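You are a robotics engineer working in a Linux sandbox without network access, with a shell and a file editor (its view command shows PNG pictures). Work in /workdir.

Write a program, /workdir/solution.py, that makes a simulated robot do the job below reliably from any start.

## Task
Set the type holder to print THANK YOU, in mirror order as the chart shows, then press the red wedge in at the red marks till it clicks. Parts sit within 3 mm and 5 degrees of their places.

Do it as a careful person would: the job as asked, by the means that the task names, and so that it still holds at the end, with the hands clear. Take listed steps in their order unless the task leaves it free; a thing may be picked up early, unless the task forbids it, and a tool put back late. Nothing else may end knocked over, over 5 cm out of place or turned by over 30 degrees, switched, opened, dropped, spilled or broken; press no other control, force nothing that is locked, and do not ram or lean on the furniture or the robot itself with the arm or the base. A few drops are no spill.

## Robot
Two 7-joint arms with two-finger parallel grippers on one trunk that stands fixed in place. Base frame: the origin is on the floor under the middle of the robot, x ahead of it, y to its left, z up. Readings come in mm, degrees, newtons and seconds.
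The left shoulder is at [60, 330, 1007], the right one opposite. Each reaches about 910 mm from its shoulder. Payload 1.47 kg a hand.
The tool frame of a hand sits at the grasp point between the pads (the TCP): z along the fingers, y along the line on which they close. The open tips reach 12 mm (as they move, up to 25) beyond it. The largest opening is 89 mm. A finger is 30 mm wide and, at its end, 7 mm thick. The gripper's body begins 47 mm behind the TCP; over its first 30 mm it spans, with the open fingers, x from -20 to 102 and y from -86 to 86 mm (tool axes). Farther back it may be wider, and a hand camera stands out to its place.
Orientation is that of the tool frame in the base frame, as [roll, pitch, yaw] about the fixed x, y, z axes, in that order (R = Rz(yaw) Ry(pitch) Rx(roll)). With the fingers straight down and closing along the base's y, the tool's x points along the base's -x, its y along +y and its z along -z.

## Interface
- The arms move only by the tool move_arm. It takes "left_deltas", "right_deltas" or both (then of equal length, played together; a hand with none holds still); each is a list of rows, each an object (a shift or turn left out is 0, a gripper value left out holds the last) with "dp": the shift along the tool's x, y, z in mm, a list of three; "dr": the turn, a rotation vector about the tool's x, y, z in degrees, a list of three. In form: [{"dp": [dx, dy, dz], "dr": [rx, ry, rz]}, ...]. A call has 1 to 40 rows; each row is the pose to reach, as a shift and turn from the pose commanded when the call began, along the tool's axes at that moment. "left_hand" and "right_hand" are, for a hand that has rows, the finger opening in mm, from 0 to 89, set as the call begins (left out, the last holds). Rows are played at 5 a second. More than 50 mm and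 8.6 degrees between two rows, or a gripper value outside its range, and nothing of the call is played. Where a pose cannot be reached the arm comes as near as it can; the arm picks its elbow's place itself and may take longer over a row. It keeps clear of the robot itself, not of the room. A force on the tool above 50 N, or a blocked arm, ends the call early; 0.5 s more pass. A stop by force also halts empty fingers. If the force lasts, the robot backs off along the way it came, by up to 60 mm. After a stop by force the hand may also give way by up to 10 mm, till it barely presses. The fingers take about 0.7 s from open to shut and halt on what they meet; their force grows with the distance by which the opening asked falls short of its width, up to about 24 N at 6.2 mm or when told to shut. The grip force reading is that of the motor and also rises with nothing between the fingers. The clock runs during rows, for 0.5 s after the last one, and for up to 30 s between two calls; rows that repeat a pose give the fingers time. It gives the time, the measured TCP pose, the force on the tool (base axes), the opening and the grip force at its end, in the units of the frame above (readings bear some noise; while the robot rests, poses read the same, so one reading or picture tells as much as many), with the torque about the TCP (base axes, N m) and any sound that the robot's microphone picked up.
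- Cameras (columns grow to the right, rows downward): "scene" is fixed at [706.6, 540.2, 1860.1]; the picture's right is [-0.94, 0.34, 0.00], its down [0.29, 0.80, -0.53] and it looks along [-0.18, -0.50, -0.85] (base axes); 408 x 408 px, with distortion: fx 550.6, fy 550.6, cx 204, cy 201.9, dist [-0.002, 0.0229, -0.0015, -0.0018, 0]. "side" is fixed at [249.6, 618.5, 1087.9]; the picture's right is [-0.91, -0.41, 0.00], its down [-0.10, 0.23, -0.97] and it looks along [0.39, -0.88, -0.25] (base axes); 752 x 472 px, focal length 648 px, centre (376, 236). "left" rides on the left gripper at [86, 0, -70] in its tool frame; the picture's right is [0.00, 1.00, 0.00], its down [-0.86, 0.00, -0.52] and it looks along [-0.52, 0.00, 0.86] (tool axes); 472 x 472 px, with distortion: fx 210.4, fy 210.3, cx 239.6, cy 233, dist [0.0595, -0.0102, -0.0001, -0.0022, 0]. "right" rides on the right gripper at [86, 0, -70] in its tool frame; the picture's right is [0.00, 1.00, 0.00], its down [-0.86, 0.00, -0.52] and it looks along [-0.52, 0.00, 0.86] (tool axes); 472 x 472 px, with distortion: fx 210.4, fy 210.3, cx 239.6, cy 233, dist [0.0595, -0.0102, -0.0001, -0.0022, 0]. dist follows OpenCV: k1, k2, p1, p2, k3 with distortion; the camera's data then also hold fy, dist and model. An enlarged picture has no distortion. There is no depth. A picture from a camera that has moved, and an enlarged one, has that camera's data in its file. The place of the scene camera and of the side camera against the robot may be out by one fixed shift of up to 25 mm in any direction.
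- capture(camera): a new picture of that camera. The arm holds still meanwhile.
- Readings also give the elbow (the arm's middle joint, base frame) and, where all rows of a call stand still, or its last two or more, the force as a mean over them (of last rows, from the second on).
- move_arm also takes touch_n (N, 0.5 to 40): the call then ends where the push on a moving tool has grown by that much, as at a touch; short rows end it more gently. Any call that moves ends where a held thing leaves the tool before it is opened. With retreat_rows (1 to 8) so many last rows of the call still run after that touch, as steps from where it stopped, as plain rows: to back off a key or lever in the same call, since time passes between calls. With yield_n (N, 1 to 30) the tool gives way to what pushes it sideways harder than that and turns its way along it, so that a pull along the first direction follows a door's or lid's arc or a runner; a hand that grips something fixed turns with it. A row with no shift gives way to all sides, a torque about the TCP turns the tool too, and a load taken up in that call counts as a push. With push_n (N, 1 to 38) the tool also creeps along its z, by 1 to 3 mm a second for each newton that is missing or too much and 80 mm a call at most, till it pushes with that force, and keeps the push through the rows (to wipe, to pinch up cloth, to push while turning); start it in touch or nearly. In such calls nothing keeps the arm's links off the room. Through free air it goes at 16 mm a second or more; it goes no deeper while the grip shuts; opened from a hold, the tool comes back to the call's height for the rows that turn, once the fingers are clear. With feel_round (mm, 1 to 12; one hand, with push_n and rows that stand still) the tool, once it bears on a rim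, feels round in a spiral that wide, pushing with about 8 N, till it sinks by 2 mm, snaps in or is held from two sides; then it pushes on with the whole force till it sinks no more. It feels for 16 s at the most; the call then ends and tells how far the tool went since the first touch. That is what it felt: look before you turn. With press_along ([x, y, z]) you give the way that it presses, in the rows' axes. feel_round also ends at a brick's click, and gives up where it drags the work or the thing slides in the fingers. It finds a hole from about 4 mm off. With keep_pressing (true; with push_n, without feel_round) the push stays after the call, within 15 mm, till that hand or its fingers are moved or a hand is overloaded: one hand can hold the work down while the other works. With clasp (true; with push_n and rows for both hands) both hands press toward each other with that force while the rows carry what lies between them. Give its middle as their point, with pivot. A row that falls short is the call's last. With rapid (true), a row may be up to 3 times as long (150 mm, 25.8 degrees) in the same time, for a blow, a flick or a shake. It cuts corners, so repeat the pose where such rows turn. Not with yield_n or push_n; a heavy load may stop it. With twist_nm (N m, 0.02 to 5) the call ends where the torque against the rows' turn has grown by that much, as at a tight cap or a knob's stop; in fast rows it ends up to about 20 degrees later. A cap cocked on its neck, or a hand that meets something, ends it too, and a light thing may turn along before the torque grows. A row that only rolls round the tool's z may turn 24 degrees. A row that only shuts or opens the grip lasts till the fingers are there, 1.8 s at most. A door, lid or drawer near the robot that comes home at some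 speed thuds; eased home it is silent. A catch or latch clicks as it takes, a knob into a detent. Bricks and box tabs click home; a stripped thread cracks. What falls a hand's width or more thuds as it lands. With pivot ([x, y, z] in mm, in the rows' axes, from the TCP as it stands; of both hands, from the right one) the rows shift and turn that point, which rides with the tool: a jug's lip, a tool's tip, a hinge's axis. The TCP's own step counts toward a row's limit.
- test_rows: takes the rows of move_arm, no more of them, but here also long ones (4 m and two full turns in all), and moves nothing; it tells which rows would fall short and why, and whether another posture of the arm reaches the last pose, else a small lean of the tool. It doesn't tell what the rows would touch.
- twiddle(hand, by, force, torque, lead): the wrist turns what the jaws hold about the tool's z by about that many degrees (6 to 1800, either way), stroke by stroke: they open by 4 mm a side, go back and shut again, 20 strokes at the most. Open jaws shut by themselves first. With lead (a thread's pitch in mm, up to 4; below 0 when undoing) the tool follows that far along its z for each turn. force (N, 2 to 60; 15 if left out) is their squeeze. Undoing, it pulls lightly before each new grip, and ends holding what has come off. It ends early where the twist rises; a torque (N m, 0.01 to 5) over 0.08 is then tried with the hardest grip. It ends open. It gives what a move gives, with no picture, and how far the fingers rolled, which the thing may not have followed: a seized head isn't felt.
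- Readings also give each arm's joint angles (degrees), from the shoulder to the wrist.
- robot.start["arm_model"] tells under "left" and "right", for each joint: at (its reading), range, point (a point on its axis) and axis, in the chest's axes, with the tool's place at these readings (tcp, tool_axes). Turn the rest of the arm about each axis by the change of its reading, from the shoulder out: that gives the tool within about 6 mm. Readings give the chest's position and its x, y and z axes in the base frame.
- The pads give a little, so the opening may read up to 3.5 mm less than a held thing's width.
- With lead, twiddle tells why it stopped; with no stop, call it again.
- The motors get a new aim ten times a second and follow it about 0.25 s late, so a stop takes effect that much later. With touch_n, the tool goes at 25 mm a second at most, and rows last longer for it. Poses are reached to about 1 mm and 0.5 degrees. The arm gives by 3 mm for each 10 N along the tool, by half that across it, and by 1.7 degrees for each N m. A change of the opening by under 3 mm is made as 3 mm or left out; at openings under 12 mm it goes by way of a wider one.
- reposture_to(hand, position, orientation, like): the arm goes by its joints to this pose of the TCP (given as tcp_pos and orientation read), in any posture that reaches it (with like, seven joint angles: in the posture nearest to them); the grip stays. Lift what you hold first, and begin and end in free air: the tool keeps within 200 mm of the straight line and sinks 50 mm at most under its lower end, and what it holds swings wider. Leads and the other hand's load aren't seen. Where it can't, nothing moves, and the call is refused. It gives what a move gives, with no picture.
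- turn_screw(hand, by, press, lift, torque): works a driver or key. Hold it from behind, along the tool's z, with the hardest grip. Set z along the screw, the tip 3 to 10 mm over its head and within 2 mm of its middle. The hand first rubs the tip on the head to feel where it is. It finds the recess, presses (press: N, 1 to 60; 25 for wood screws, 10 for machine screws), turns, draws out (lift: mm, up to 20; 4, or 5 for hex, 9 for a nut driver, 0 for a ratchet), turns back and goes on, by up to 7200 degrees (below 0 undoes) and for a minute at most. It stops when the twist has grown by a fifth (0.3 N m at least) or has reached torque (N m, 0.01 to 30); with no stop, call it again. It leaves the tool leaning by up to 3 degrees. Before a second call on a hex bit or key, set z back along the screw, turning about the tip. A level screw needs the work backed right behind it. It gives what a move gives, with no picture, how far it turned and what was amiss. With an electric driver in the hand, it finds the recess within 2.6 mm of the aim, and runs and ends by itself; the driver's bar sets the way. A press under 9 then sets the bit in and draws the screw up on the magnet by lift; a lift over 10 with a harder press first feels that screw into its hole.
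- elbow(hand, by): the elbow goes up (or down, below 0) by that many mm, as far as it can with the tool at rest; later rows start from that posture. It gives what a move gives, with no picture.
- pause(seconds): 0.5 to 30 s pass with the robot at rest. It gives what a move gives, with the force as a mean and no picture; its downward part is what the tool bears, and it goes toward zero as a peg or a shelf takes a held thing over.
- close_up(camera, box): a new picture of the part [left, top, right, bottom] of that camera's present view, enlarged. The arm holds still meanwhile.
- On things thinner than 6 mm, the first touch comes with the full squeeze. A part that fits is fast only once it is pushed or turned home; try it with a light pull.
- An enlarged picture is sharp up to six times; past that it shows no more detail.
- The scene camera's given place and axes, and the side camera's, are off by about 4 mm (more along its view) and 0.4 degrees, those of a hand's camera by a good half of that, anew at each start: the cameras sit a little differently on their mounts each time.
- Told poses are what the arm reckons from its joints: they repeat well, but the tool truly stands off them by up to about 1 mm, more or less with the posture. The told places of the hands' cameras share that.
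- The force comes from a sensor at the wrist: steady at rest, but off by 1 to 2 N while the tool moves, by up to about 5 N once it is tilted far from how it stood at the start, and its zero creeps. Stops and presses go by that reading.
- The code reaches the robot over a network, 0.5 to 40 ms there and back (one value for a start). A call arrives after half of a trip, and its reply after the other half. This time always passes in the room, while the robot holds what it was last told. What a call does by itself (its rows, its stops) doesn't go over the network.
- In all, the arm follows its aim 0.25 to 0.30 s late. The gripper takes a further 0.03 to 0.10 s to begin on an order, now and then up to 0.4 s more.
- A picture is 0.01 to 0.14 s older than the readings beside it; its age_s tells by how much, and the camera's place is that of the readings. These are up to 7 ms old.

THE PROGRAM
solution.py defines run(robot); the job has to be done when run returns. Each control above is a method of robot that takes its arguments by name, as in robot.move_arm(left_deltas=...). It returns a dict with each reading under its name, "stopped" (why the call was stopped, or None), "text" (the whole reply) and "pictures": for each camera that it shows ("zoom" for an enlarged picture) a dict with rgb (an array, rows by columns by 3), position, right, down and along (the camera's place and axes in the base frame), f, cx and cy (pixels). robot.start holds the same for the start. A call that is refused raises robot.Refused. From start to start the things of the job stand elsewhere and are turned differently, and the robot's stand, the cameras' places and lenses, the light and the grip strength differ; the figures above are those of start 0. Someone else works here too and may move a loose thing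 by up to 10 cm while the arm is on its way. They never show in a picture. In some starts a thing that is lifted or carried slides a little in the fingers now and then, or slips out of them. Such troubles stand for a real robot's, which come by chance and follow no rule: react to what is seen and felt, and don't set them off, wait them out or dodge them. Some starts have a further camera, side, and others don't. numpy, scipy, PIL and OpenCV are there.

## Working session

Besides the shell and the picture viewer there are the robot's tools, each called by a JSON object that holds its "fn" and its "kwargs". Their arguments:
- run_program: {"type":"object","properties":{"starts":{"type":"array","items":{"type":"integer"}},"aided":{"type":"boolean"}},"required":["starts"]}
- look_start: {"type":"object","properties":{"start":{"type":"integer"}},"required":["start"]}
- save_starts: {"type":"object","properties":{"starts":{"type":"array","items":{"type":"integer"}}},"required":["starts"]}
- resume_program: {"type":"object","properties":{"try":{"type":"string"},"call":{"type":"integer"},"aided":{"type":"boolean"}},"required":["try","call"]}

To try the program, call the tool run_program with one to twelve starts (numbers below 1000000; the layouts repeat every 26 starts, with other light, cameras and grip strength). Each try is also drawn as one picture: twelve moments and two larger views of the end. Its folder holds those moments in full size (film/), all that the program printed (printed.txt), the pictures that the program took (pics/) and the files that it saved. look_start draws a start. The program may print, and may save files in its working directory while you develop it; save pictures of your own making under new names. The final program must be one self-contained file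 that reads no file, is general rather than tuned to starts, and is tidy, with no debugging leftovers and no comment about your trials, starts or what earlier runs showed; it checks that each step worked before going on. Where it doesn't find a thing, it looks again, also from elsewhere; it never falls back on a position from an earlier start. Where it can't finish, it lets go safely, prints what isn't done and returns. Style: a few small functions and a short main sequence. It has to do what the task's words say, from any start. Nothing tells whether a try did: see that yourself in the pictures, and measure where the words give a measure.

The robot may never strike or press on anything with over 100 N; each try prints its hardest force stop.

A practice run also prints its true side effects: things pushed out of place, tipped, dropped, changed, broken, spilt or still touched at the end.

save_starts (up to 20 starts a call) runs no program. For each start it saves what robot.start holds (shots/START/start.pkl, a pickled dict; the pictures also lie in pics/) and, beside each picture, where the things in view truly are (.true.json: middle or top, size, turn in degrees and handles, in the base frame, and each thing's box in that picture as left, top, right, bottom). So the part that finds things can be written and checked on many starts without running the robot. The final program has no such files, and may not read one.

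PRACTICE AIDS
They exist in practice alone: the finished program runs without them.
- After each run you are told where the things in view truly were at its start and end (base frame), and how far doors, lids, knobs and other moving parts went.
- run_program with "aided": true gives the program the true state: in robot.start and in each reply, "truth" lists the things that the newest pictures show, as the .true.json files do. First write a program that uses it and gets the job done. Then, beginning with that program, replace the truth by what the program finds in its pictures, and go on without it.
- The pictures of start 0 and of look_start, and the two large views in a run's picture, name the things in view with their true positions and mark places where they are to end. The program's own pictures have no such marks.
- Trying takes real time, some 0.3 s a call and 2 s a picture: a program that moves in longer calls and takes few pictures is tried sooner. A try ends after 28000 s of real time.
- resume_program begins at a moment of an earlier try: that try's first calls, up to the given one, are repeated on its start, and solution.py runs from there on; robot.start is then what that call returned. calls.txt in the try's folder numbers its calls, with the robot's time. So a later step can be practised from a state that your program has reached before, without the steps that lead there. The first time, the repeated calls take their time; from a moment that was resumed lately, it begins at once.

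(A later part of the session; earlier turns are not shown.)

```bash
cd /workdir && ls && wc -l src/*.py && cat dev/build.sh && cat dev/x_log.py && cat dev/smoke.py
```

```text
dev
pics
runs
shots
solution.py
src
start0
v
  115 src/a_geom.py
   42 src/b_parts.py
  111 src/c_view.py
  234 src/d_arm.py
  139 src/e_find.py
   48 src/f_read.py
  208 src/g_bench.py
  150 src/h_plan.py
  238 src/i_handle.py
 1285 total
#!/bin/bash
cd /workdir; cat src/[a-z]_*.py "$@" > solution.py; python3 -c "import ast;ast.parse(open('solution.py').read())"; wc -l solution.py


# ---- dev logging
import pickle, traceback, time as _time
_run=run
def run(robot):
    np.set_printoptions(precision=1,suppress=True,linewidth=200)
    pickle.dump({k:v for k,v in robot.start.items() if k!='pictures'},open('start.pkl','wb'))
    f=open('log.txt','w'); S=dict(n=0,b=None); rec=[]; sw=[]
    def L(*a): __import__('builtins').print(*a,file=f,flush=True)
    def hf(T):
        b=S['b']
        if b is None or b.holder is None: return T[:3,3]
        A=inv(b.holder)@T; return f"{A[:3,3]} y{yaw_of(A):.1f} t{np.degrees(np.arccos(min(1,abs(A[2,2])))):.1f}{'' if A[2,2]>0 else 'd'}"
    def wrap(name):
        g=getattr(robot,name)
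        def w(**k):
            t0=S.get('t') or 0; r0=S.get('r',robot.start)
            try: r=g(**k)
            except robot.Refused as e:
                L(S['n'],'REFUSED',name,str(e)[:80],np.array(S.get(k.get('hand','right')+'_joint angles')),np.array(k.get('like'))); raise
            if name=='reposture_to':
                key=k['hand']+'_joint angles'; sw.append((S['n']+1,k['hand'],S.get(key) or robot.start[key],k['like'],r[key],r['time']-t0,r['stopped']))
            for key in ('left_joint angles','right_joint angles'): S[key]=r.get(key,S.get(key))
            S['n']+=1; S['r']=r; S['t']=r.get('time',S.get('t')); return r
        setattr(robot,name,w)
    for n in ('move_arm','reposture_to','close_up','pause'): wrap(n)
    def dump(name,a):
        b=S['b']
        pickle.dump(dict(holder=b.holder,pieces=[(p.shape is WEDGE,p.pose,p.sign,p.known,p in b.line) for p in b.pieces],arms=[(x.joints,x.aim,x.tool,x.opening) for x in b.arms],args=[x.pose if isinstance(x,Piece) else x for x in a if isinstance(x,(np.ndarray,Piece))]),open(f"state_{S['n']}_{name}.pkl",'wb'))
    def patch(owner,name,after):
        g=owner[name] if isinstance(owner,dict) else getattr(owner,name)
        def w(*a,**k):
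            try: r=g(*a,**k)
            except Trouble as e:
                L(S['n'],'!!',name,e); dump(name,a); raise
            after(r,*a,**k); return r
        if isinstance(owner,dict): owner[name]=w
        else: setattr(owner,name,w)
    G=globals()
    def snd(r): return 'HEARD '+r['heard'] if r.get('heard') else ''
    patch(Bench,'__init__',lambda r,b,rb:S.update(b=b))
    patch(Arm,'glide',lambda r,a,goal,**k:L(S['n'],'  gl',a.side[0],hf(a.tool),'e',(a.tool-goal)[:3,3]@S['b'].holder[:3,:3],'F',np.array(r[a.side+'_contact_force'])@S['b'].holder[:3,:3],'w',a.opening,k.get('touch_n',''),(r['stopped'] or '')[:60],snd(r)))
    patch(Arm,'travel',lambda r,a,goal,*x:L(S['n'],'  tr',a.side[0],hf(a.tool),a.joints.round().astype(int),snd(S['r'])))
    patch(Arm,'calibrate',lambda r,a:(L('cal',a.side,r,a.mount_error[:3,3]) if not S.get(a.side) else None,S.update({a.side:r})))
    patch(G,'fit_piece',lambda r,v,sh,p,*x:(L(S['n'],' fit','W' if sh is WEDGE else 'B',round(r[0],2),hf(r[1])),rec.append((S['n'],'piece',sh is WEDGE,r[1],v.axes,v.eye,v.focal,v.centre))))
    patch(G,'read_block',lambda r,*a:L('   read',r[0],r[2]))
    def pb(r,sc):
        pass
    def pf(r,v,ef,T,fr,re,bl=()):
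        if S.get('trace'):
            p=apply(r[1],ef(apply(inv(r[1]),v.eye))[:,0]); p=p[np.all([v.shows(p),*(~b.hides(v.eye,p) for b in bl)],axis=0)]
            S.setdefault('fits',[]).append((r[0],r[1],T,(S['n'],'edges',p,v.axes,v.eye,v.focal,v.centre)))
    patch(G,'fit_edges',pf)
    def traced(owner,name):
        g=owner[name] if isinstance(owner,dict) else getattr(owner,name)
        def w(*a,**k):
            S['trace']=S.get('trace',0)+1; S['fits']=[]
            try: return g(*a,**k)
            finally:
                S['trace']-=1
                if S['fits']:
                    T0=S['fits'][len(S['fits'])//2 if name=='grasp_seen' else 0][2]
                    sc,T,_,r=max(S['fits'],key=lambda f:f[0]-(name=='grasp_seen')*np.dot(apart(T0,f[1]),(0.02,0.003))); rec.append(r)
                    L(S['n'],' ',name,round(sc,2),'n',len(r[2]),'d',(T-T0)[:3,3]@S['b'].holder[:3,:3],turn_of(inv(T0)@T)); S['fits']=[]
        owner.__setitem__(name,w) if isinstance(owner,dict) else setattr(owner,name,w)
    traced(G,'grasp_seen'); traced(Bench,'refit_holder'); traced(Bench,'holds')
    patch(Bench,'find_holder',lambda r,b:L('holder',b.holder[:3,3],yaw_of(b.holder)))
    patch(Bench,'survey',lambda r,b:L('SURVEY',[(p.sign,p.known,apply(inv(b.holder),p.place)[:2].round().astype(int).tolist()) for p in b.pieces]))
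    patch(G,'plan_move',lambda r,b,p,s,d:(L(S['n'],'NOPLAN',p.sign,hf(p.pose)),dump('noplan',(p,s))) if r is None else L(S['n'],'PLAN',p.sign,hf(p.pose),'->',hf(r[2]),r[0].side,'grasp',r[1][:3,3],r[1][:3,2]))
    patch(G,'work_on',lambda *a:None)
    patch(G,'press_wedge',lambda *a:L(S['n'],'PRESSED time',S['t']))
    patch(G,'set_piece',lambda r,b:L(S['n'],'SET',b.line[-1].sign,hf(b.line[-1].pose),'want',ORDER[len(b.line)-1][1][0,3],'time',S['t']))
    if 'stress' in G: stress(L,S,hf)
    G['print']=lambda *a:L('>>',*a) if not str(a[0]).startswith(('The line','Not done','The hands')) else __import__('builtins').print(str(a[0])[:70])
    try: _run(robot)
    except Exception: L(traceback.format_exc()); __import__('builtins').print(traceback.format_exc()[-300:])
    pickle.dump(rec,open('rec.pkl','wb')); pickle.dump(sw,open('sweeps.pkl','wb'))
# runs solution.py against a stub that follows orders and always shows one picture
import pickle,runpy,os,json,cv2,numpy as np
os.makedirs('/tmp/smoke',exist_ok=True); os.chdir('/tmp/smoke')
class R:
    class Refused(Exception): pass
    def __init__(s): s.start=pickle.load(open('/workdir/shots/35/start.pkl','rb')); s.r=dict(s.start,stopped=None); s.n=0
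    def close_up(s,camera,box):
        f='/workdir/runs/021_start35/pics/001_zoom'; p=json.load(open(f+'.json')); p['rgb']=cv2.imread(f+'.png')[...,::-1].copy(); s.n+=1
        if s.n>6: raise KeyboardInterrupt
        return dict(pictures={'zoom':p})
    def reposture_to(s,hand,position,orientation,like):
        s.r=dict(s.r,**{hand+'_tcp_pos':position,hand+'_orientation':orientation,hand+'_joint angles':like}); return s.r
    def move_arm(s,**k): return s.r
    pause=move_arm
try: runpy.run_path('/workdir/solution.py')['run'](R())
except KeyboardInterrupt: print('smoke ok')
```

```bash
cd /workdir && cat src/a_geom.py src/b_parts.py src/c_view.py
```

```text
"""Set the type holder to print THANK YOU and lock the line with the red wedge.

Lengths are mm, angles degrees, poses 4x4 matrices in the base frame. A piece's frame sits at its
middle, with x along the line of type and z toward its printing face (the wedge: toward its head).
The holder's frame sits at the middle of its top, with x toward the red marks.
"""
import functools
import itertools

import cv2
import numpy as np
from numpy.linalg import inv, norm
from scipy.spatial import ConvexHull
from scipy.spatial.transform import Rotation


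class Trouble(Exception):
    """A step did not work."""


# ---------------------------------------------------------------- geometry

def frame(axes, origin):
    T = np.eye(4)
    T[:3, :3], T[:3, 3] = axes, origin
    return T


def pose(x=0, y=0, z=0, yaw=0, pitch=0, roll=0):
    return frame(Rotation.from_euler('xyz', [roll, pitch, yaw], degrees=True).as_matrix(), [x, y, z])


def apply(T, points):
    return np.asarray(points, float) @ T[:3, :3].T + T[:3, 3]


def unit(v):
    return v / (norm(v, axis=-1, keepdims=True) + 1e-9)


def turn_of(T):
    return Rotation.from_matrix(T[:3, :3]).as_rotvec(degrees=True)


def yaw_of(T):
    return np.degrees(np.arctan2(T[1, 0], T[0, 0]))


def apart(A, B):
    """The distance and the angle between two poses."""
    return norm(A[:3, 3] - B[:3, 3]), norm(turn_of(inv(A) @ B))


def agree(A, B, distance, angle):
    return all(np.less(apart(A, B), (distance, angle)))


def grid(*ticks):
    return np.array(list(itertools.product(*ticks)), float)


def spread(low, high, step):
    return np.linspace(low, high, int(np.ceil(norm(np.subtract(high, low)) / step)) + 1)


def skin(spans, step):
    """Points all over the surface of a box."""
    points = grid(*(spread(low, high, step) for low, high in spans))
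    return points[np.isclose(points[:, :, None], spans).any((1, 2))]


class Solid:
    """A convex body, given by its corners."""

    def __init__(self, *corners):
        self.corners = np.vstack(corners)
        self.planes = np.unique(ConvexHull(self.corners).equations.round(6), axis=0)

    def moved(self, T):
        return Solid(apply(T, self.corners))

    def heights(self, points):
        """How far the points lie outside each face."""
        return points @ self.planes[:, :3].T + self.planes[:, 3]

    def distance(self, points):
        return self.heights(points).max(-1)

    def hides(self, eye, points):
        """Whether the lines of sight to the points pass through the body."""
        first, last = self.heights(eye) + 0.05, self.heights(points) + 0.05
        crossing = first / (first - last + 1e-9)
        enters = np.where(first > last, crossing, 0).max(-1)
        leaves = np.where(first < last, crossing, 1).min(-1)
        return np.maximum(enters, 0) < np.minimum(leaves, 1)

    def edges(self):
        """Points along the edges, each with its edge's direction."""
        on_face, rows = abs(self.heights(self.corners)) < 0.01, []
        for a, b in itertools.combinations(on_face.T, 2):
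            if (a & b).sum() == 2:
                start, end = self.corners[a & b]
                rows += [(point, unit(end - start)) for point in spread(start, end, 1.5)[1:-1]]
        return np.array(rows)


def box(*spans):
    return Solid(grid(*spans))


def outline(solids, eye):
    """The edge points of a group of solids that can be seen from the eye."""
    edges = np.vstack([solid.edges for solid in solids])
    return edges[~np.any([solid.hides(eye, edges[:, 0]) for solid in solids], axis=0)]


# ---------------------------------------------------------------- the parts

HOLDER_TOP = 773
BOARD_TOP, TABLE_TOP, CHANNEL_FLOOR = -24, -33, -10
BOARD = box((-280, 280), (-75, 165), (TABLE_TOP, BOARD_TOP))
HOLDER = box((-104, 104), (-21, 21), (BOARD_TOP, 0))
HOLDER_WALLS = [box((-104, 104), (-21, 21), (BOARD_TOP, CHANNEL_FLOOR)),
                *(box((-104, 104), span, (BOARD_TOP, 0)) for span in ((-21, -11.4), (11.4, 21))),
                *(box(span, (-21, 21), (BOARD_TOP, 0)) for span in ((-104, -94), (94, 104)))]
RED_MARKS = [box((82, 102), (side * 13.7, side * 20.7), (-1, 0.1)) for side in (-1, 1)]
HOLDER_RIM = np.vstack([solid.edges[solid.edges[:, 0, 2] > -0.01] for solid in (HOLDER, *RED_MARKS)])
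CHART = Solid(grid((-125, 125), (80, 160), [BOARD_TOP]), grid((-125, 125), [160], [58]))
TABLE_EDGE = -146
TABLE = box((-900, 366), (TABLE_EDGE, 259), (-100, TABLE_TOP))
NEIGHBOUR = [box((-900, -323), (-125, 215), (TABLE_TOP, -15)), box((-900, -338), (-110, 200), (TABLE_TOP, -8)),
             box((-900, -425), (100, 259), (TABLE_TOP, 260))]
WALLS = [box((375, 900), (-900, 900), (-800, 900)), box((-900, 900), (268, 900), (-800, 900))]
DOWNWARD = pose(roll=180)


class Shape:
    """A kind of loose piece: its size, and its solids, of which the last is the brightly coloured one."""

    def __init__(self, size, *solids):
        self.size, self.solids = np.array(size), solids
        self.hull = Solid(*(solid.corners for solid in solids))
        self.points = np.vstack([self.hull.corners, self.hull.edges[::2, 0]])

    def outline(self, eye):
        return outline(self.solids, eye)


BLOCK = Shape((16, 22, 27), box((-7.8, 7.8), (-10.85, 10.85), (-13.4, 10.4)), box((-7, 7), (-10, 10), (10.2, 13.5)))
WEDGE = Shape((12, 22, 24), Solid(grid((-6, 6), (-11, 11), (-5, 11.6)), grid((-3.5, 3.5), (-10, 10), [-12])))

LINE = ['flower', 'U', 'O', 'Y', 'heart', 'K', 'N', 'A', 'H', 'T', 'flower']
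SIGNS = sorted({*LINE, 'E', 'R', 'S'})
WEDGE_SLOT = pose(88, 0, CHANNEL_FLOOR + 12)
ORDER = [*((sign, pose(-86 + 16 * index, 0, CHANNEL_FLOOR + 13.5)) for index, sign in enumerate(LINE)),
         ('wedge', WEDGE_SLOT)]


# ---------------------------------------------------------------- pictures

class View:
    """An enlarged picture, in log colours, with its camera's pose."""

    def __init__(self, picture, correction=np.eye(4)):
        self.colours = np.log(cv2.GaussianBlur(picture['rgb'].astype(np.float32), (0, 0), 0.8) + 6)
        self.axes = np.array([picture['right'], picture['down'], picture['along']]) @ correction[:3, :3].T
        self.eye = apply(correction, picture['position'])
        self.focal, self.centre = picture['f'], np.array([picture['cx'], picture['cy']])
        self.middle = np.array(self.colours.shape[:2]) / 2

    def pixels(self, points):
        local = (points - self.eye) @ self.axes.T
        return self.centre + self.focal * local[..., :2] / np.maximum(local[..., 2:], 1e-3)

    def scale(self, point):
        """Pixels to the millimetre at a point."""
        return self.focal / ((point - self.eye) @ self.axes[2])

    def shows(self, points):
        pixels = self.pixels(points)
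        return ((pixels > 2) & (pixels < self.colours.shape[0] - 3)).all(-1)

    def on_level(self, pixel, height):
        ray = np.append((pixel - self.centre) / self.focal, 1) @ self.axes
        return self.eye + ray * (height - self.eye[2]) / ray[2]

    def sample(self, points):
        """The colours at a table of points."""
        return cv2.remap(self.colours, self.pixels(points).astype(np.float32), None, cv2.INTER_LINEAR,
                         borderMode=cv2.BORDER_REPLICATE)

    def flatten(self, T, xs, ys):
        """The picture as it would lie on the xy plane of the frame T."""
        return self.sample(apply(T, np.dstack(np.broadcast_arrays(xs[None, :], ys[:, None], 0))))


def warmth(colours):
    return colours[..., 0] - colours[..., 2]


def redness(colours):
    """Below zero for wood, near zero for grey and for the printing pads, far above for red."""
    return colours[..., 0] - 2 * colours[..., 1] + colours[..., 2]


def edge_offsets(view, points, along, reach):
    """For points on edges: the way across the edge, how far that way the colours step, and how clearly."""
    across, offsets = unit(np.cross(points - view.eye, along)), np.linspace(-reach, reach, 21)
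    probes, half = points[:, None] + offsets[:, None] * across[:, None], max(0.3, reach / 6) * across[:, None]
    steps = norm(sum(view.sample(probes + slide + half) - view.sample(probes + slide - half)
                     for slide in np.multiply.outer((-0.5, 0, 0.5), along[:, None])), axis=-1) / 3
    peaks = (steps / (steps.max(1, keepdims=True) + 1e-6) * np.exp(-0.5 * (offsets / reach) ** 2)) ** 12
    return across, peaks @ offsets / (peaks.sum(1) + 1e-12), np.minimum(np.ptp(steps, axis=1) / 0.12, 1)


def fit_edges(view, edges_from, T, freedoms, reaches, blinds=()):
    """Pull a model onto the edges in a view. Returns the share of its edges that were found, and its pose.

    edges_from(eye) gives the model's edge points that face the eye, and the blinds may hide some of these.
    The rows of freedoms are the motions (shift, turn) that the model may make.
    """
    for reach in reaches:
        edges = edges_from(apply(inv(T), view.eye))
        points = apply(T, edges[:, 0])
        seen = np.all([view.shows(points), *(~blind.hides(view.eye, points) for blind in blinds)], axis=0)
        if seen.sum() < 20:
            return 0, T
        across, offsets, weights = edge_offsets(view, points[seen], edges[seen, 1] @ T[:3, :3].T, reach)
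        rows, motion = np.hstack([across, np.cross(points[seen] - T[:3, 3], across)]) @ freedoms.T, np.zeros(len(freedoms))
        for scale in (1, 0.7, 0.5):
            trust = weights / (1 + ((offsets - rows @ motion) / (scale * reach)) ** 2) ** 2
            motion = np.linalg.solve((rows.T * trust) @ rows + 0.05 * np.eye(len(motion)), (rows.T * trust) @ offsets)
        shift, turn = np.split(motion @ freedoms, 2)
        T = frame(Rotation.from_rotvec(turn).as_matrix() @ T[:3, :3], T[:3, 3] + shift)
    return trust.mean(), T


def ranked(scored):
    return sorted(scored, key=lambda entry: -entry[0])


def best(scored):
    return ranked(scored)[0]


FAIR_FIT, GOOD_FIT = 0.5, 0.6
SLIDING, TUMBLING = np.eye(6)[[0, 1, 5]], np.eye(6)[[0, 1, 3, 4, 5]]


def shifts_and_turn(axis):
    return np.vstack([np.eye(6)[:3], np.append((0, 0, 0), axis)])


def match_holder(view, guess, reach, step, yaws):
    """Search a picture for the holder's colours: grey on wood, with two red marks. Returns a score and a pose."""
    xs, ys = np.arange(-124, 125, step), np.arange(-44, 45, step)
    plan = np.dstack(np.broadcast_arrays(xs[None, :], ys[:, None], -0.5))
    model = np.where((HOLDER.distance(plan) < 0)[..., None], (0.2, 0), (1, -0.3))
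    model[np.any([mark.distance(plan) < 0 for mark in RED_MARKS], axis=0)] = (1.2, 1.2)
    found = []
    for yaw in yaws:
        T = guess @ pose(yaw=yaw)
        colours = view.flatten(T, np.arange(-124 - reach, 125 + reach, step), np.arange(-44 - reach, 45 + reach, step))
        tones = np.dstack([warmth(colours), redness(colours)]).clip(-0.5, 1.2)
        _, score, _, place = cv2.minMaxLoc(cv2.matchTemplate(tones, model.astype(np.float32), cv2.TM_CCOEFF_NORMED))
        found.append((score, T @ pose(*(np.array(place) * step - reach))))
    return best(found)
```

```bash
cd /workdir && cat src/d_arm.py src/e_find.py
```

```text
# ---------------------------------------------------------------- the arms

CAMERA = pose(86, 0, -70) @ frame([[0, -0.856, -0.517], [1, 0, 0], [0, -0.517, 0.856]], 0)
HAND_BODY = np.vstack([skin(spans, 12) for spans in (
    ((-26, 26), (-51, 51), (-75, -46)), ((-37, 37), (-51, 51), (-150, -75)), ((-56, -32), (-16, 16), (-122, -83)),
    ((75, 104), (-13, 13), (-100, -68)), ((104, 110), (-13, 13), (-92, -80)), ((37, 75), (-6, 6), (-125, -100)))])
NO_LOAD = np.zeros((0, 3))


def tip_length(opening):
    return np.interp(opening, (0, 22, 32, 45, 60, 89), (24.3, 25, 24.8, 23.3, 21.3, 12))


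@functools.cache
def finger_points(opening):
    inner, tip = opening / 2, tip_length(opening)
    finger = np.vstack([skin(((-15, 15), (inner, inner + 7.4), (tip - 44, tip)), 4),
                        skin(((-8.5, 8.5), (inner + 7, inner + 13), (tip - 44, tip - 10)), 5),
                        skin(((-13, 13), (inner, inner + 30), (tip - 60, tip - 44)), 8),
                        skin(((-13, 13), (inner + 30, inner + 52), (tip - 85, tip - 58)), 8)])
    return np.vstack([finger, finger * (1, -1, 1)])


def gap(points, solids):
    return np.min([solid.distance(points) for solid in solids], axis=0)


def hand_gap(T, opening, solids):
    """The room left round the hand; its body is given 6 mm more than the fingers."""
    return min(gap(apply(T, finger_points(opening)), solids).min(), gap(apply(T, HAND_BODY), solids).min() - 6)


class Arm:
    """One arm with its gripper and its camera."""

    def __init__(self, robot, side, bench):
        self.robot, self.side, self.bench = robot, side, bench
        model = robot.start['arm_model'][side]
        chest = frame(np.transpose(robot.start['chest axes']), robot.start['chest position'])
        self.stance, self.limits = np.array(model['at']), np.array(model['range'])
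        self.pivots, self.axes = apply(chest, model['point']), unit(np.array(model['axis']) @ chest[:3, :3].T)
        self.stance_tool = chest @ frame(np.transpose(model['tool_axes']), model['tcp'])
        self.rest = pose(*self.pivots[0] + (330, 50, 20), yaw=90) @ DOWNWARD
        self.ahead = pose(540, 0.2 * self.pivots[0, 1], self.rest[2, 3], yaw=90) @ DOWNWARD
        self.berth = box((-65, 120), (-70, 70), (-330, 30)).moved(self.rest)
        self.mount_error, self.calibrated, self.load = np.eye(4), False, None
        self.caution, self.refused = 0, np.zeros((0, 7))
        self.read(robot.start)
        self.aim = self.tool

    def read(self, reply):
        angles = Rotation.from_euler('xyz', reply[f'{self.side}_orientation'], degrees=True)
        self.tool = frame(angles.as_matrix(), reply[f'{self.side}_tcp_pos'])
        self.joints = np.array(reply[f'{self.side}_joint angles'])
        self.opening = reply[f'{self.side}_grip_width']
        return reply

    def chain(self, joints):
        """For rows of joint angles: the tool poses, and each joint's point and axis."""
        T, pivots, axes = np.tile(np.eye(4), (len(joints), 1, 1)), [], []
        for pivot, axis, angles in zip(self.pivots, self.axes, (joints - self.stance).T):
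            pivots.append(T[:, :3, :3] @ pivot + T[:, :3, 3])
            axes.append(T[:, :3, :3] @ axis)
            step = np.tile(np.eye(4), (len(joints), 1, 1))
            step[:, :3, :3] = Rotation.from_rotvec(np.outer(angles, axis), degrees=True).as_matrix()
            step[:, :3, 3] = pivot - step[:, :3, :3] @ pivot
            T = T @ step
        return T @ self.stance_tool, np.stack(pivots, 1), np.stack(axes, 1)

    def adjust(self, joints, tools):
        """Bring rows of joint angles onto tool poses, keeping the elbow's swing. Returns them, and which are usable."""
        joints, moving = np.array(joints, float), [0, 1, 3, 4, 5, 6]
        for _ in range(30):
            present, pivots, axes = self.chain(joints)
            turns = Rotation.from_matrix(tools[..., :3, :3] @ present[:, :3, :3].transpose(0, 2, 1)).as_rotvec()
            error = np.hstack([(tools[..., :3, 3] - present[:, :3, 3]) / 300, turns])
            reached = norm(error, axis=1) < 1e-3
            if reached.all():
                break
            J = np.dstack([np.cross(axes, present[:, None, :3, 3] - pivots) / 300, axes])[:, moving]
            step = np.linalg.solve(J @ J.transpose(0, 2, 1) + 2e-3 * np.eye(6), J @ error[..., None])[..., 0]
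            joints[:, moving] += np.degrees(step / np.maximum(1, abs(step).max(1, keepdims=True) / 0.5))
        joints = (joints + 180) % 360 - 180
        in_range = ((joints > self.limits[:, 0] + 6) & (joints < self.limits[:, 1] - 6)).all(1)
        return joints, reached & in_range & (joints[:, 3] > 40)

    def limb_gap(self, joints):
        """For rows of joint angles: the room left round elbow, forearm and wrist, taken as a string of balls."""
        tools, pivots, axes = self.chain(joints)
        outward = np.sign(self.pivots[0, 1]) * axes
        elbow, wrist, flange = pivots[:, 3], pivots[:, 5], tools[:, :3, 3] - 160 * tools[:, :3, 2]
        balls = [(elbow, 62), (elbow + 75 * outward[:, 3], 62), (wrist, 48), (wrist + 62 * outward[:, 5], 47),
                 (flange, 50), (flange - 50 * tools[:, :3, 2], 44), (flange - 95 * tools[:, :3, 2], 46),
                 (0.3 * elbow + 0.7 * wrist + 55 * outward[:, 5], 52), (0.6 * elbow + 0.4 * wrist, 75)]
        solids = self.bench.fixtures + [other.berth for other in self.bench.arms if other is not self]
        return np.min([gap(centres, solids) - radius for centres, radius in balls], axis=0) - self.caution

    def posture(self, T):
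        """Joint angles that reach T with the arm clear of the room, or None."""
        offset = T[:3, 3] - 150 * T[:3, 2] - self.pivots[0]
        bearing = np.degrees(np.arctan2(offset[1], offset[0])) * self.axes[0, 2]
        joints, usable = self.adjust([[bearing, 10, swing, 100, 0, 60, 0] for swing in (0, 20, -20, 40, -40)], T)
        shunned = (abs(joints[:, None] - self.refused)[..., :6] < 8).all(2).any(1)
        joints = joints[usable & ~shunned & (abs(joints[:, 5]) > 10)]
        room = self.limb_gap(joints) if len(joints) else [0]
        return joints[np.argmax(np.minimum(room, 30))] if max(room) > 5 else None

    def is_free(self, start, end, load, is_last):
        """Whether a sweep keeps arm, hand and load 5 mm clear, or as clear as at its start or at the way's end."""
        joints, carried = spread(start, end, 3), np.vstack([finger_points(round(self.opening)), HAND_BODY, load])
        swept = np.array([apply(T, carried) for T in self.chain(joints)[0]])
        rooms = np.array([self.limb_gap(joints) + 3, gap(swept, self.bench.solids()).min(1)])
        needed = np.clip(rooms[:, -1] - 1, 0.5, 5) if is_last else 5
        return all(rooms.min(1) > np.minimum(needed, rooms[:, 0] - 1))

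    def route(self, goal, load=NO_LOAD):
        """Postures that lead to the goal in free sweeps of the joints, directly or over raised points; or none."""
        def raised(T):
            inward = unit((self.rest - T)[:3, 3] * (1, 1, 0))
            return [pose(z=45) @ T, pose(*40 * inward + (0, 0, 110)) @ T, pose(*130 * inward + (0, 0, 130)) @ T]

        @functools.cache
        def stop(index):
            return self.joints if index < 0 else self.posture([*vias, goal][index])

        @functools.cache
        def free(a, b):
            return stop(b) is not None and self.is_free(stop(a), stop(b), load, b == len(vias))

        vias = [self.aim, *raised(self.aim), self.ahead, self.rest, *raised(goal)[::-1]]
        for count in range(0 if stop(len(vias)) is None else 5):
            for chosen in itertools.combinations(range(len(vias)), count):
                stops = (-1, *chosen, len(vias))
                if all(free(a, b) for a, b in itertools.pairwise(stops)):
                    return [stop(index) for index in stops]
        return []

    def escort(self, goal, load, track):
        """Postures that take the load along a track to the goal; or none."""
        last, stages = self.posture(goal), []
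        if last is None:
            return []
        marks = np.hstack([track[:, :3], self.joints + track[:, 3:] * (last - self.joints)])
        for a, b in itertools.pairwise(marks):
            count = np.ceil(max(norm((b - a)[:3]) / 90, abs(b - a)[3:].max() / 40))
            stages += list(np.linspace(a, b, int(count) + 1)[1:])
        places, seeds = np.split(np.array(stages), [3], axis=1)
        tools = self.chain(seeds)[0]
        tools[:, :3, 3] = places - tools[:, :3, :3] @ load.mean(0)
        joints, usable = self.adjust(seeds, tools)
        postures = [self.joints, *joints]
        free = (self.is_free(a, b, load, b is postures[-1]) for a, b in itertools.pairwise(postures))
        return postures if usable.all() and all(free) else []

    def sweep(self, joints, T=None, halvings=2):
        """Turn the joints to a posture, which gives the pose T; by halves if that is refused."""
        T = self.chain(joints[None])[0][0] if T is None else T
        try:
            reply = self.read(self.robot.reposture_to(
                hand=self.side, position=T[:3, 3].tolist(), like=joints.tolist(),
                orientation=Rotation.from_matrix(T[:3, :3]).as_euler('xyz', degrees=True).tolist()))
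        except self.robot.Refused as refusal:
            if not halvings:
                self.refused = np.vstack([self.refused, joints])
                raise Trouble(f'a move was refused: {refusal}') from None
            self.sweep((self.joints + joints) / 2, None, halvings - 1)
            return self.sweep(joints, T, halvings - 1)
        self.aim = self.tool if reply['stopped'] else T
        if reply['stopped']:
            self.caution += 10 * ('blocked' in reply['stopped'])
            raise Trouble(reply['stopped'])
        if abs(self.joints - joints).max() > 35:
            raise Trouble('the arm has taken another posture')

    def travel(self, goal, load=NO_LOAD, tracks=()):
        """Go to a pose through free air, in stages so short that the arm keeps to the way that was checked."""
        postures = next(filter(None, (self.escort(goal, load, track) for track in tracks)), 0) or self.route(goal, load)
        if not postures:
            raise Trouble('there is no free way to a pose')
        stages = []
        for a, b in itertools.pairwise(postures):
            length = norm(np.diff(self.chain(spread(a, b, 10))[0][:, :3, 3], axis=0), axis=1).sum()
            count = 1 + int(max(length / (120 if len(load) else 300), abs(b - a).max() / 55))
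            stages += list(np.linspace(a, b, count + 1)[1:])
        for joints in stages[:-1]:
            self.sweep(joints)
        self.sweep(stages[-1], goal)

    def glide(self, goal, step=20, opening=None, hold=2, **options):
        """Move in a straight line, step mm to a row, then hold still for some rows."""
        change = inv(self.aim) @ goal
        shift, turn = change[:3, 3], turn_of(change)
        count = min(38, max(1, int(np.ceil(max(norm(shift) / step, norm(turn) / 6)))))
        rows = [{'dp': (shift * share).tolist(), 'dr': (turn * share).tolist()}
                for share in np.minimum(np.arange(1, count + hold + 1) / count, 1)]
        if opening is not None:
            options[f'{self.side}_hand'] = float(opening)
        reply = self.read(self.robot.move_arm(**{f'{self.side}_deltas': rows}, **options))
        self.aim = self.tool if reply['stopped'] else goal
        return reply

    def grip(self, opening):
        self.glide(self.aim, opening=opening, hold=4)

    def picture(self, left, top, size):
        picture = self.robot.close_up(camera=self.side, box=[left, top, left + size, top + size])['pictures']['zoom']
        return View(picture, self.tool @ self.mount_error @ inv(self.tool))

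    def close_up(self, point, radius):
        """An enlarged picture of the ball round a point."""
        lens = self.robot.start['pictures'][self.side]
        local = apply(inv(self.tool @ self.mount_error @ CAMERA), point)
        slant = local[:2] / local[2]
        middle = (lens['cx'], lens['cy']) + lens['f'] * slant * (1 + lens['dist'][0] * slant @ slant)
        size = int(np.clip(2 * radius * lens['f'] * norm(local) / local[2] ** 2, 78, 472))
        return self.picture(*np.clip(middle - size / 2, 0, 472 - size).astype(int).tolist(), size)

    def calibrate(self):
        """Find the camera's true place on its mount from the open fingertips, which must show dark on bright."""
        if not self.calibrated:
            inner = self.opening / 2
            marks = np.array([np.array([point, way, outward]) * (1, side, 1) for start, end, way, outward in (
                ((15, inner + 7.4, 4), (15, inner + 7.4, 16), (0, 0, 1), (0, 1, 0)),
                ((15, inner + 3, 18.9), (15, inner + 6.5, 18.9), (0, 1, 0), (0, 0, 1)))
                for point in np.linspace(start, end, 12) for side in (-1, 1)])
            view = self.close_up(apply(self.tool, (15, 0, 12)), 48)
            share, seen = best(fit_edges(view, lambda eye: marks, self.tool @ pose(y=y), shifts_and_turn(view.axes[2]),
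                                         (5, 4, 3, 1.5, 0.8, 0.6)) for y in (0, -3, 3))
            inside, outside = view.sample(apply(seen, [marks[:, 0] - marks[:, 2], marks[:, 0] + marks[:, 2]])).mean(-1)
            if share > 0.96 and (outside - inside).min() > 0.3 and agree(seen, self.tool, 10, 0.9):
                self.mount_error, self.calibrated = inv(seen) @ self.tool, True
        return self.calibrated


# ---------------------------------------------------------------- finding pieces

RESTING = [pose(yaw=yaw, pitch=pitch, roll=roll) for pitch, roll, turn in (
    (0, 0, 180), (0, 180, 180), (90, 0, 360), (0, 90, 360)) for yaw in range(0, turn, 10)]
TILTS = [*(pose(**{axis: angle}) for axis in ('pitch', 'roll') for angle in (25, 67, 113)),
         *(pose(pitch=90) @ pose(yaw=angle) for angle in (30, 60, 120, 150))]
LEANING = [pose(yaw=yaw) @ tilt for tilt in TILTS for yaw in range(0, 360, 12)]


def coloured_patches(view, shape, lead):
    """Outlines of the patches in the colour of the wedge, or of the pads; these are pinker than wood by the lead."""
    colours = cv2.GaussianBlur(view.colours, (0, 0), 0.9)
    orange = colours[..., 0] - colours[..., 1]
    pink = orange - 0.7 * (colours[..., 1] - colours[..., 2])
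    wood = np.median(pink[orange >= min(0.17, orange.max())]).clip(-0.09, 0.02)
    mask = np.uint8((pink > 0.4) & (orange > 0.55))
    if shape is BLOCK:
        mask = np.uint8((pink > wood + lead) & (orange > 0.27) & (cv2.dilate(mask, np.ones((11, 11))) == 0))
    return cv2.findContours(mask, cv2.RETR_EXTERNAL, cv2.CHAIN_APPROX_NONE)[0]


def patch_at(view, shape, place, lead):
    """A mask, at half the picture's size, of the most likely coloured patch near a place."""
    scale, mask = view.scale(place), np.zeros(view.colours.shape[:2], np.uint8)

    def merit(patch):
        distance = -min(0, cv2.pointPolygonTest(patch, view.pixels(place).tolist(), True)) / scale
        return min(cv2.contourArea(patch) / scale ** 2, 60) * np.exp(-(distance / 16) ** 2)

    patch = max(coloured_patches(view, shape, lead), key=merit, default=None)
    if patch is not None and merit(patch) > 3:
        cv2.drawContours(mask, [patch], 0, 1, -1)
    return mask[::2, ::2].copy()


def middle_of(mask):
    moments = cv2.moments(mask)
    return np.array([moments['m10'], moments['m01']]) / (moments['m00'] + 1e-9)


def paint(view, shape, T):
    """Where a piece at the pose T would show its bright colour, at half the picture's size."""
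    mask, eye = np.zeros(np.array(view.colours.shape[:2]) // 2, np.uint8), apply(inv(T), view.eye)
    for solid in sorted(shape.solids, key=lambda solid: (solid is shape.solids[-1]) == (eye[2] > 10)):
        corners = cv2.convexHull(np.round(8 * view.pixels(apply(T, solid.corners))).astype(np.int32))
        cv2.fillConvexPoly(mask, corners, int(solid is shape.solids[-1]), shift=4)
    return mask


def overlap(a, b):
    return cv2.countNonZero(a & b) / (cv2.countNonZero(a | b) + 1)


def settle(shape, T, eye, holder):
    """Slide a pose along the line of sight until the piece rests on the lowest level that has room for it."""
    sight = T[:3, 3] - eye
    for level in (TABLE_TOP, BOARD_TOP, CHANNEL_FLOOR, 0):
        drop = holder[2, 3] + level - apply(T, shape.hull.corners)[:, 2].min()
        rested = pose(*sight * drop / sight[2]) @ T
        if gap(apply(inv(holder) @ rested, shape.points), [BOARD, *HOLDER_WALLS]).min() > -2.5:
            break
    return rested


def fit_to_patch(view, shape, patch, holder, turns, freedoms, guesses, blinds):
    """Try the turns on a coloured patch and refine the best on the edges. Returns a score and a pose.

    A pose counts for more if it agrees with one of the guesses, which come from other views.
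    """
    spot = 2 * middle_of(patch)

    def placed(T):
        T = pose(*view.on_level(spot, holder[2, 3] - 15)) @ T
        for _ in range(2):
            shift = view.on_level(spot, T[2, 3]) - view.on_level(2 * middle_of(paint(view, shape, T)), T[2, 3])
            T = settle(shape, pose(*shift) @ T, view.eye, holder)
        return overlap(paint(view, shape, T), patch), T

    def refined(T, reaches):
        share, T = fit_edges(view, shape.outline, T, freedoms, reaches, blinds)
        score = share * view.shows(apply(T, shape.points)).mean() * (0.6 + 0.4 * overlap(paint(view, shape, T), patch))
        T = settle(shape, T, view.eye, holder)
        return score + 0.12 * any(agree(guess, T @ pose(yaw=yaw), 5, 5) for guess in guesses for yaw in (0, 180)), T

    fits = [*((1, T) for T in guesses), *map(placed, turns)]
    for count, reaches in ((24, (2.5, 1.3)), (4, (1.5, 1)), (2, (1, 0.7))):
        fits = [refined(T, reaches) for _, T in ranked(fits)[:count]]
    return best(fits)


def oblongs(view, middle, reach):
    """Scores and poses of the shapes like a block's end that a view shows on the level of a point."""
    ticks = np.arange(-reach - 14, reach + 15)
    for yaw in range(0, 180, 10):
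        colours = view.flatten(pose(*middle, yaw), ticks, ticks)
        across, along = (abs(cv2.Sobel(colours, -1, *order)).mean(-1).clip(0, 0.6) for order in ((1, 0), (0, 1)))
        sides = [*(np.roll(cv2.blur(across, (1, 19)), shift, 1) for shift in (-8, 8)),
                 *(np.roll(cv2.blur(along, (13, 1)), shift, 0) for shift in (-11, 11))]
        merit = (np.min(sides, 0) + np.mean(sides, 0) - cv2.blur(across + along, (9, 15)))[14:-14, 14:-14]
        for row, column in np.argwhere((merit == cv2.dilate(merit, np.ones((15, 15)))) & (merit > 0.3)):
            yield merit[row, column], pose(*middle, yaw) @ pose(column - reach, row - reach)


def face_down_blocks(view, pixel, reach, holder):
    """Scores and poses of the blocks round a pixel that stand on their pads and show an end of plain wood."""
    def is_bare(end):
        spot, tones = apply(inv(holder), end[:3, 3]), warmth(view.flatten(end, np.arange(-6, 7), np.arange(-9, 10)))
        return (HOLDER.distance(spot) > 6 and TABLE.distance(spot + (0, 0, TABLE_TOP - 9)) < 0
                and 0.5 < tones.mean() < 1.3 and tones.std() < 0.05)

    def fit(end):
        T = settle(BLOCK, end @ pose(z=-13.5) @ DOWNWARD, view.eye, holder)
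        share, T = fit_edges(view, lambda eye: outline(BLOCK.solids[:1], eye), T, SLIDING, (2.5, 1.5, 1, 0.7))
        return share * view.shows(apply(T, BLOCK.points)).mean() * is_bare(T @ pose(z=-13.5)), T

    ends = [end for _, end in ranked(oblongs(view, view.on_level(pixel, holder[2, 3]), reach)) if is_bare(end)]
    return [fit(end) for end in ends[:30]]


def is_steady(shape, T, props):
    """Whether a piece at the pose T lies flat or has one of the props to lean on."""
    points = apply(T, shape.points)
    return abs(T[2, :3]).max() > 0.98 or gap(points[points[:, 2] > points[:, 2].min() + 6], props).min() < 4


def fit_piece(view, shape, place, holder, guesses, blinds):
    """The score and the pose of the piece that a view shows near a place."""
    found, props = (0, pose(*place)), [*blinds, *(solid.moved(holder) for solid in (BOARD, CHART, *NEIGHBOUR))]
    for lead, turns, freedoms in ((0.14, RESTING, SLIDING), (0.09, RESTING, SLIDING), (0.14, LEANING, TUMBLING)):
        patch = patch_at(view, shape, place, lead)
        if found[0] < GOOD_FIT and patch.any():
            score, T = fit_to_patch(view, shape, patch, holder, turns, freedoms, guesses, blinds)
            if score > found[0] + (0.08 if is_steady(shape, T, props) else 0.25):
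                found = score, T
    if found[0] < GOOD_FIT and shape is BLOCK and any(guess[2, 2] < -0.98 for guess in guesses):
        return best([found, *face_down_blocks(view, view.pixels(place), 20, holder)])
    return found
```

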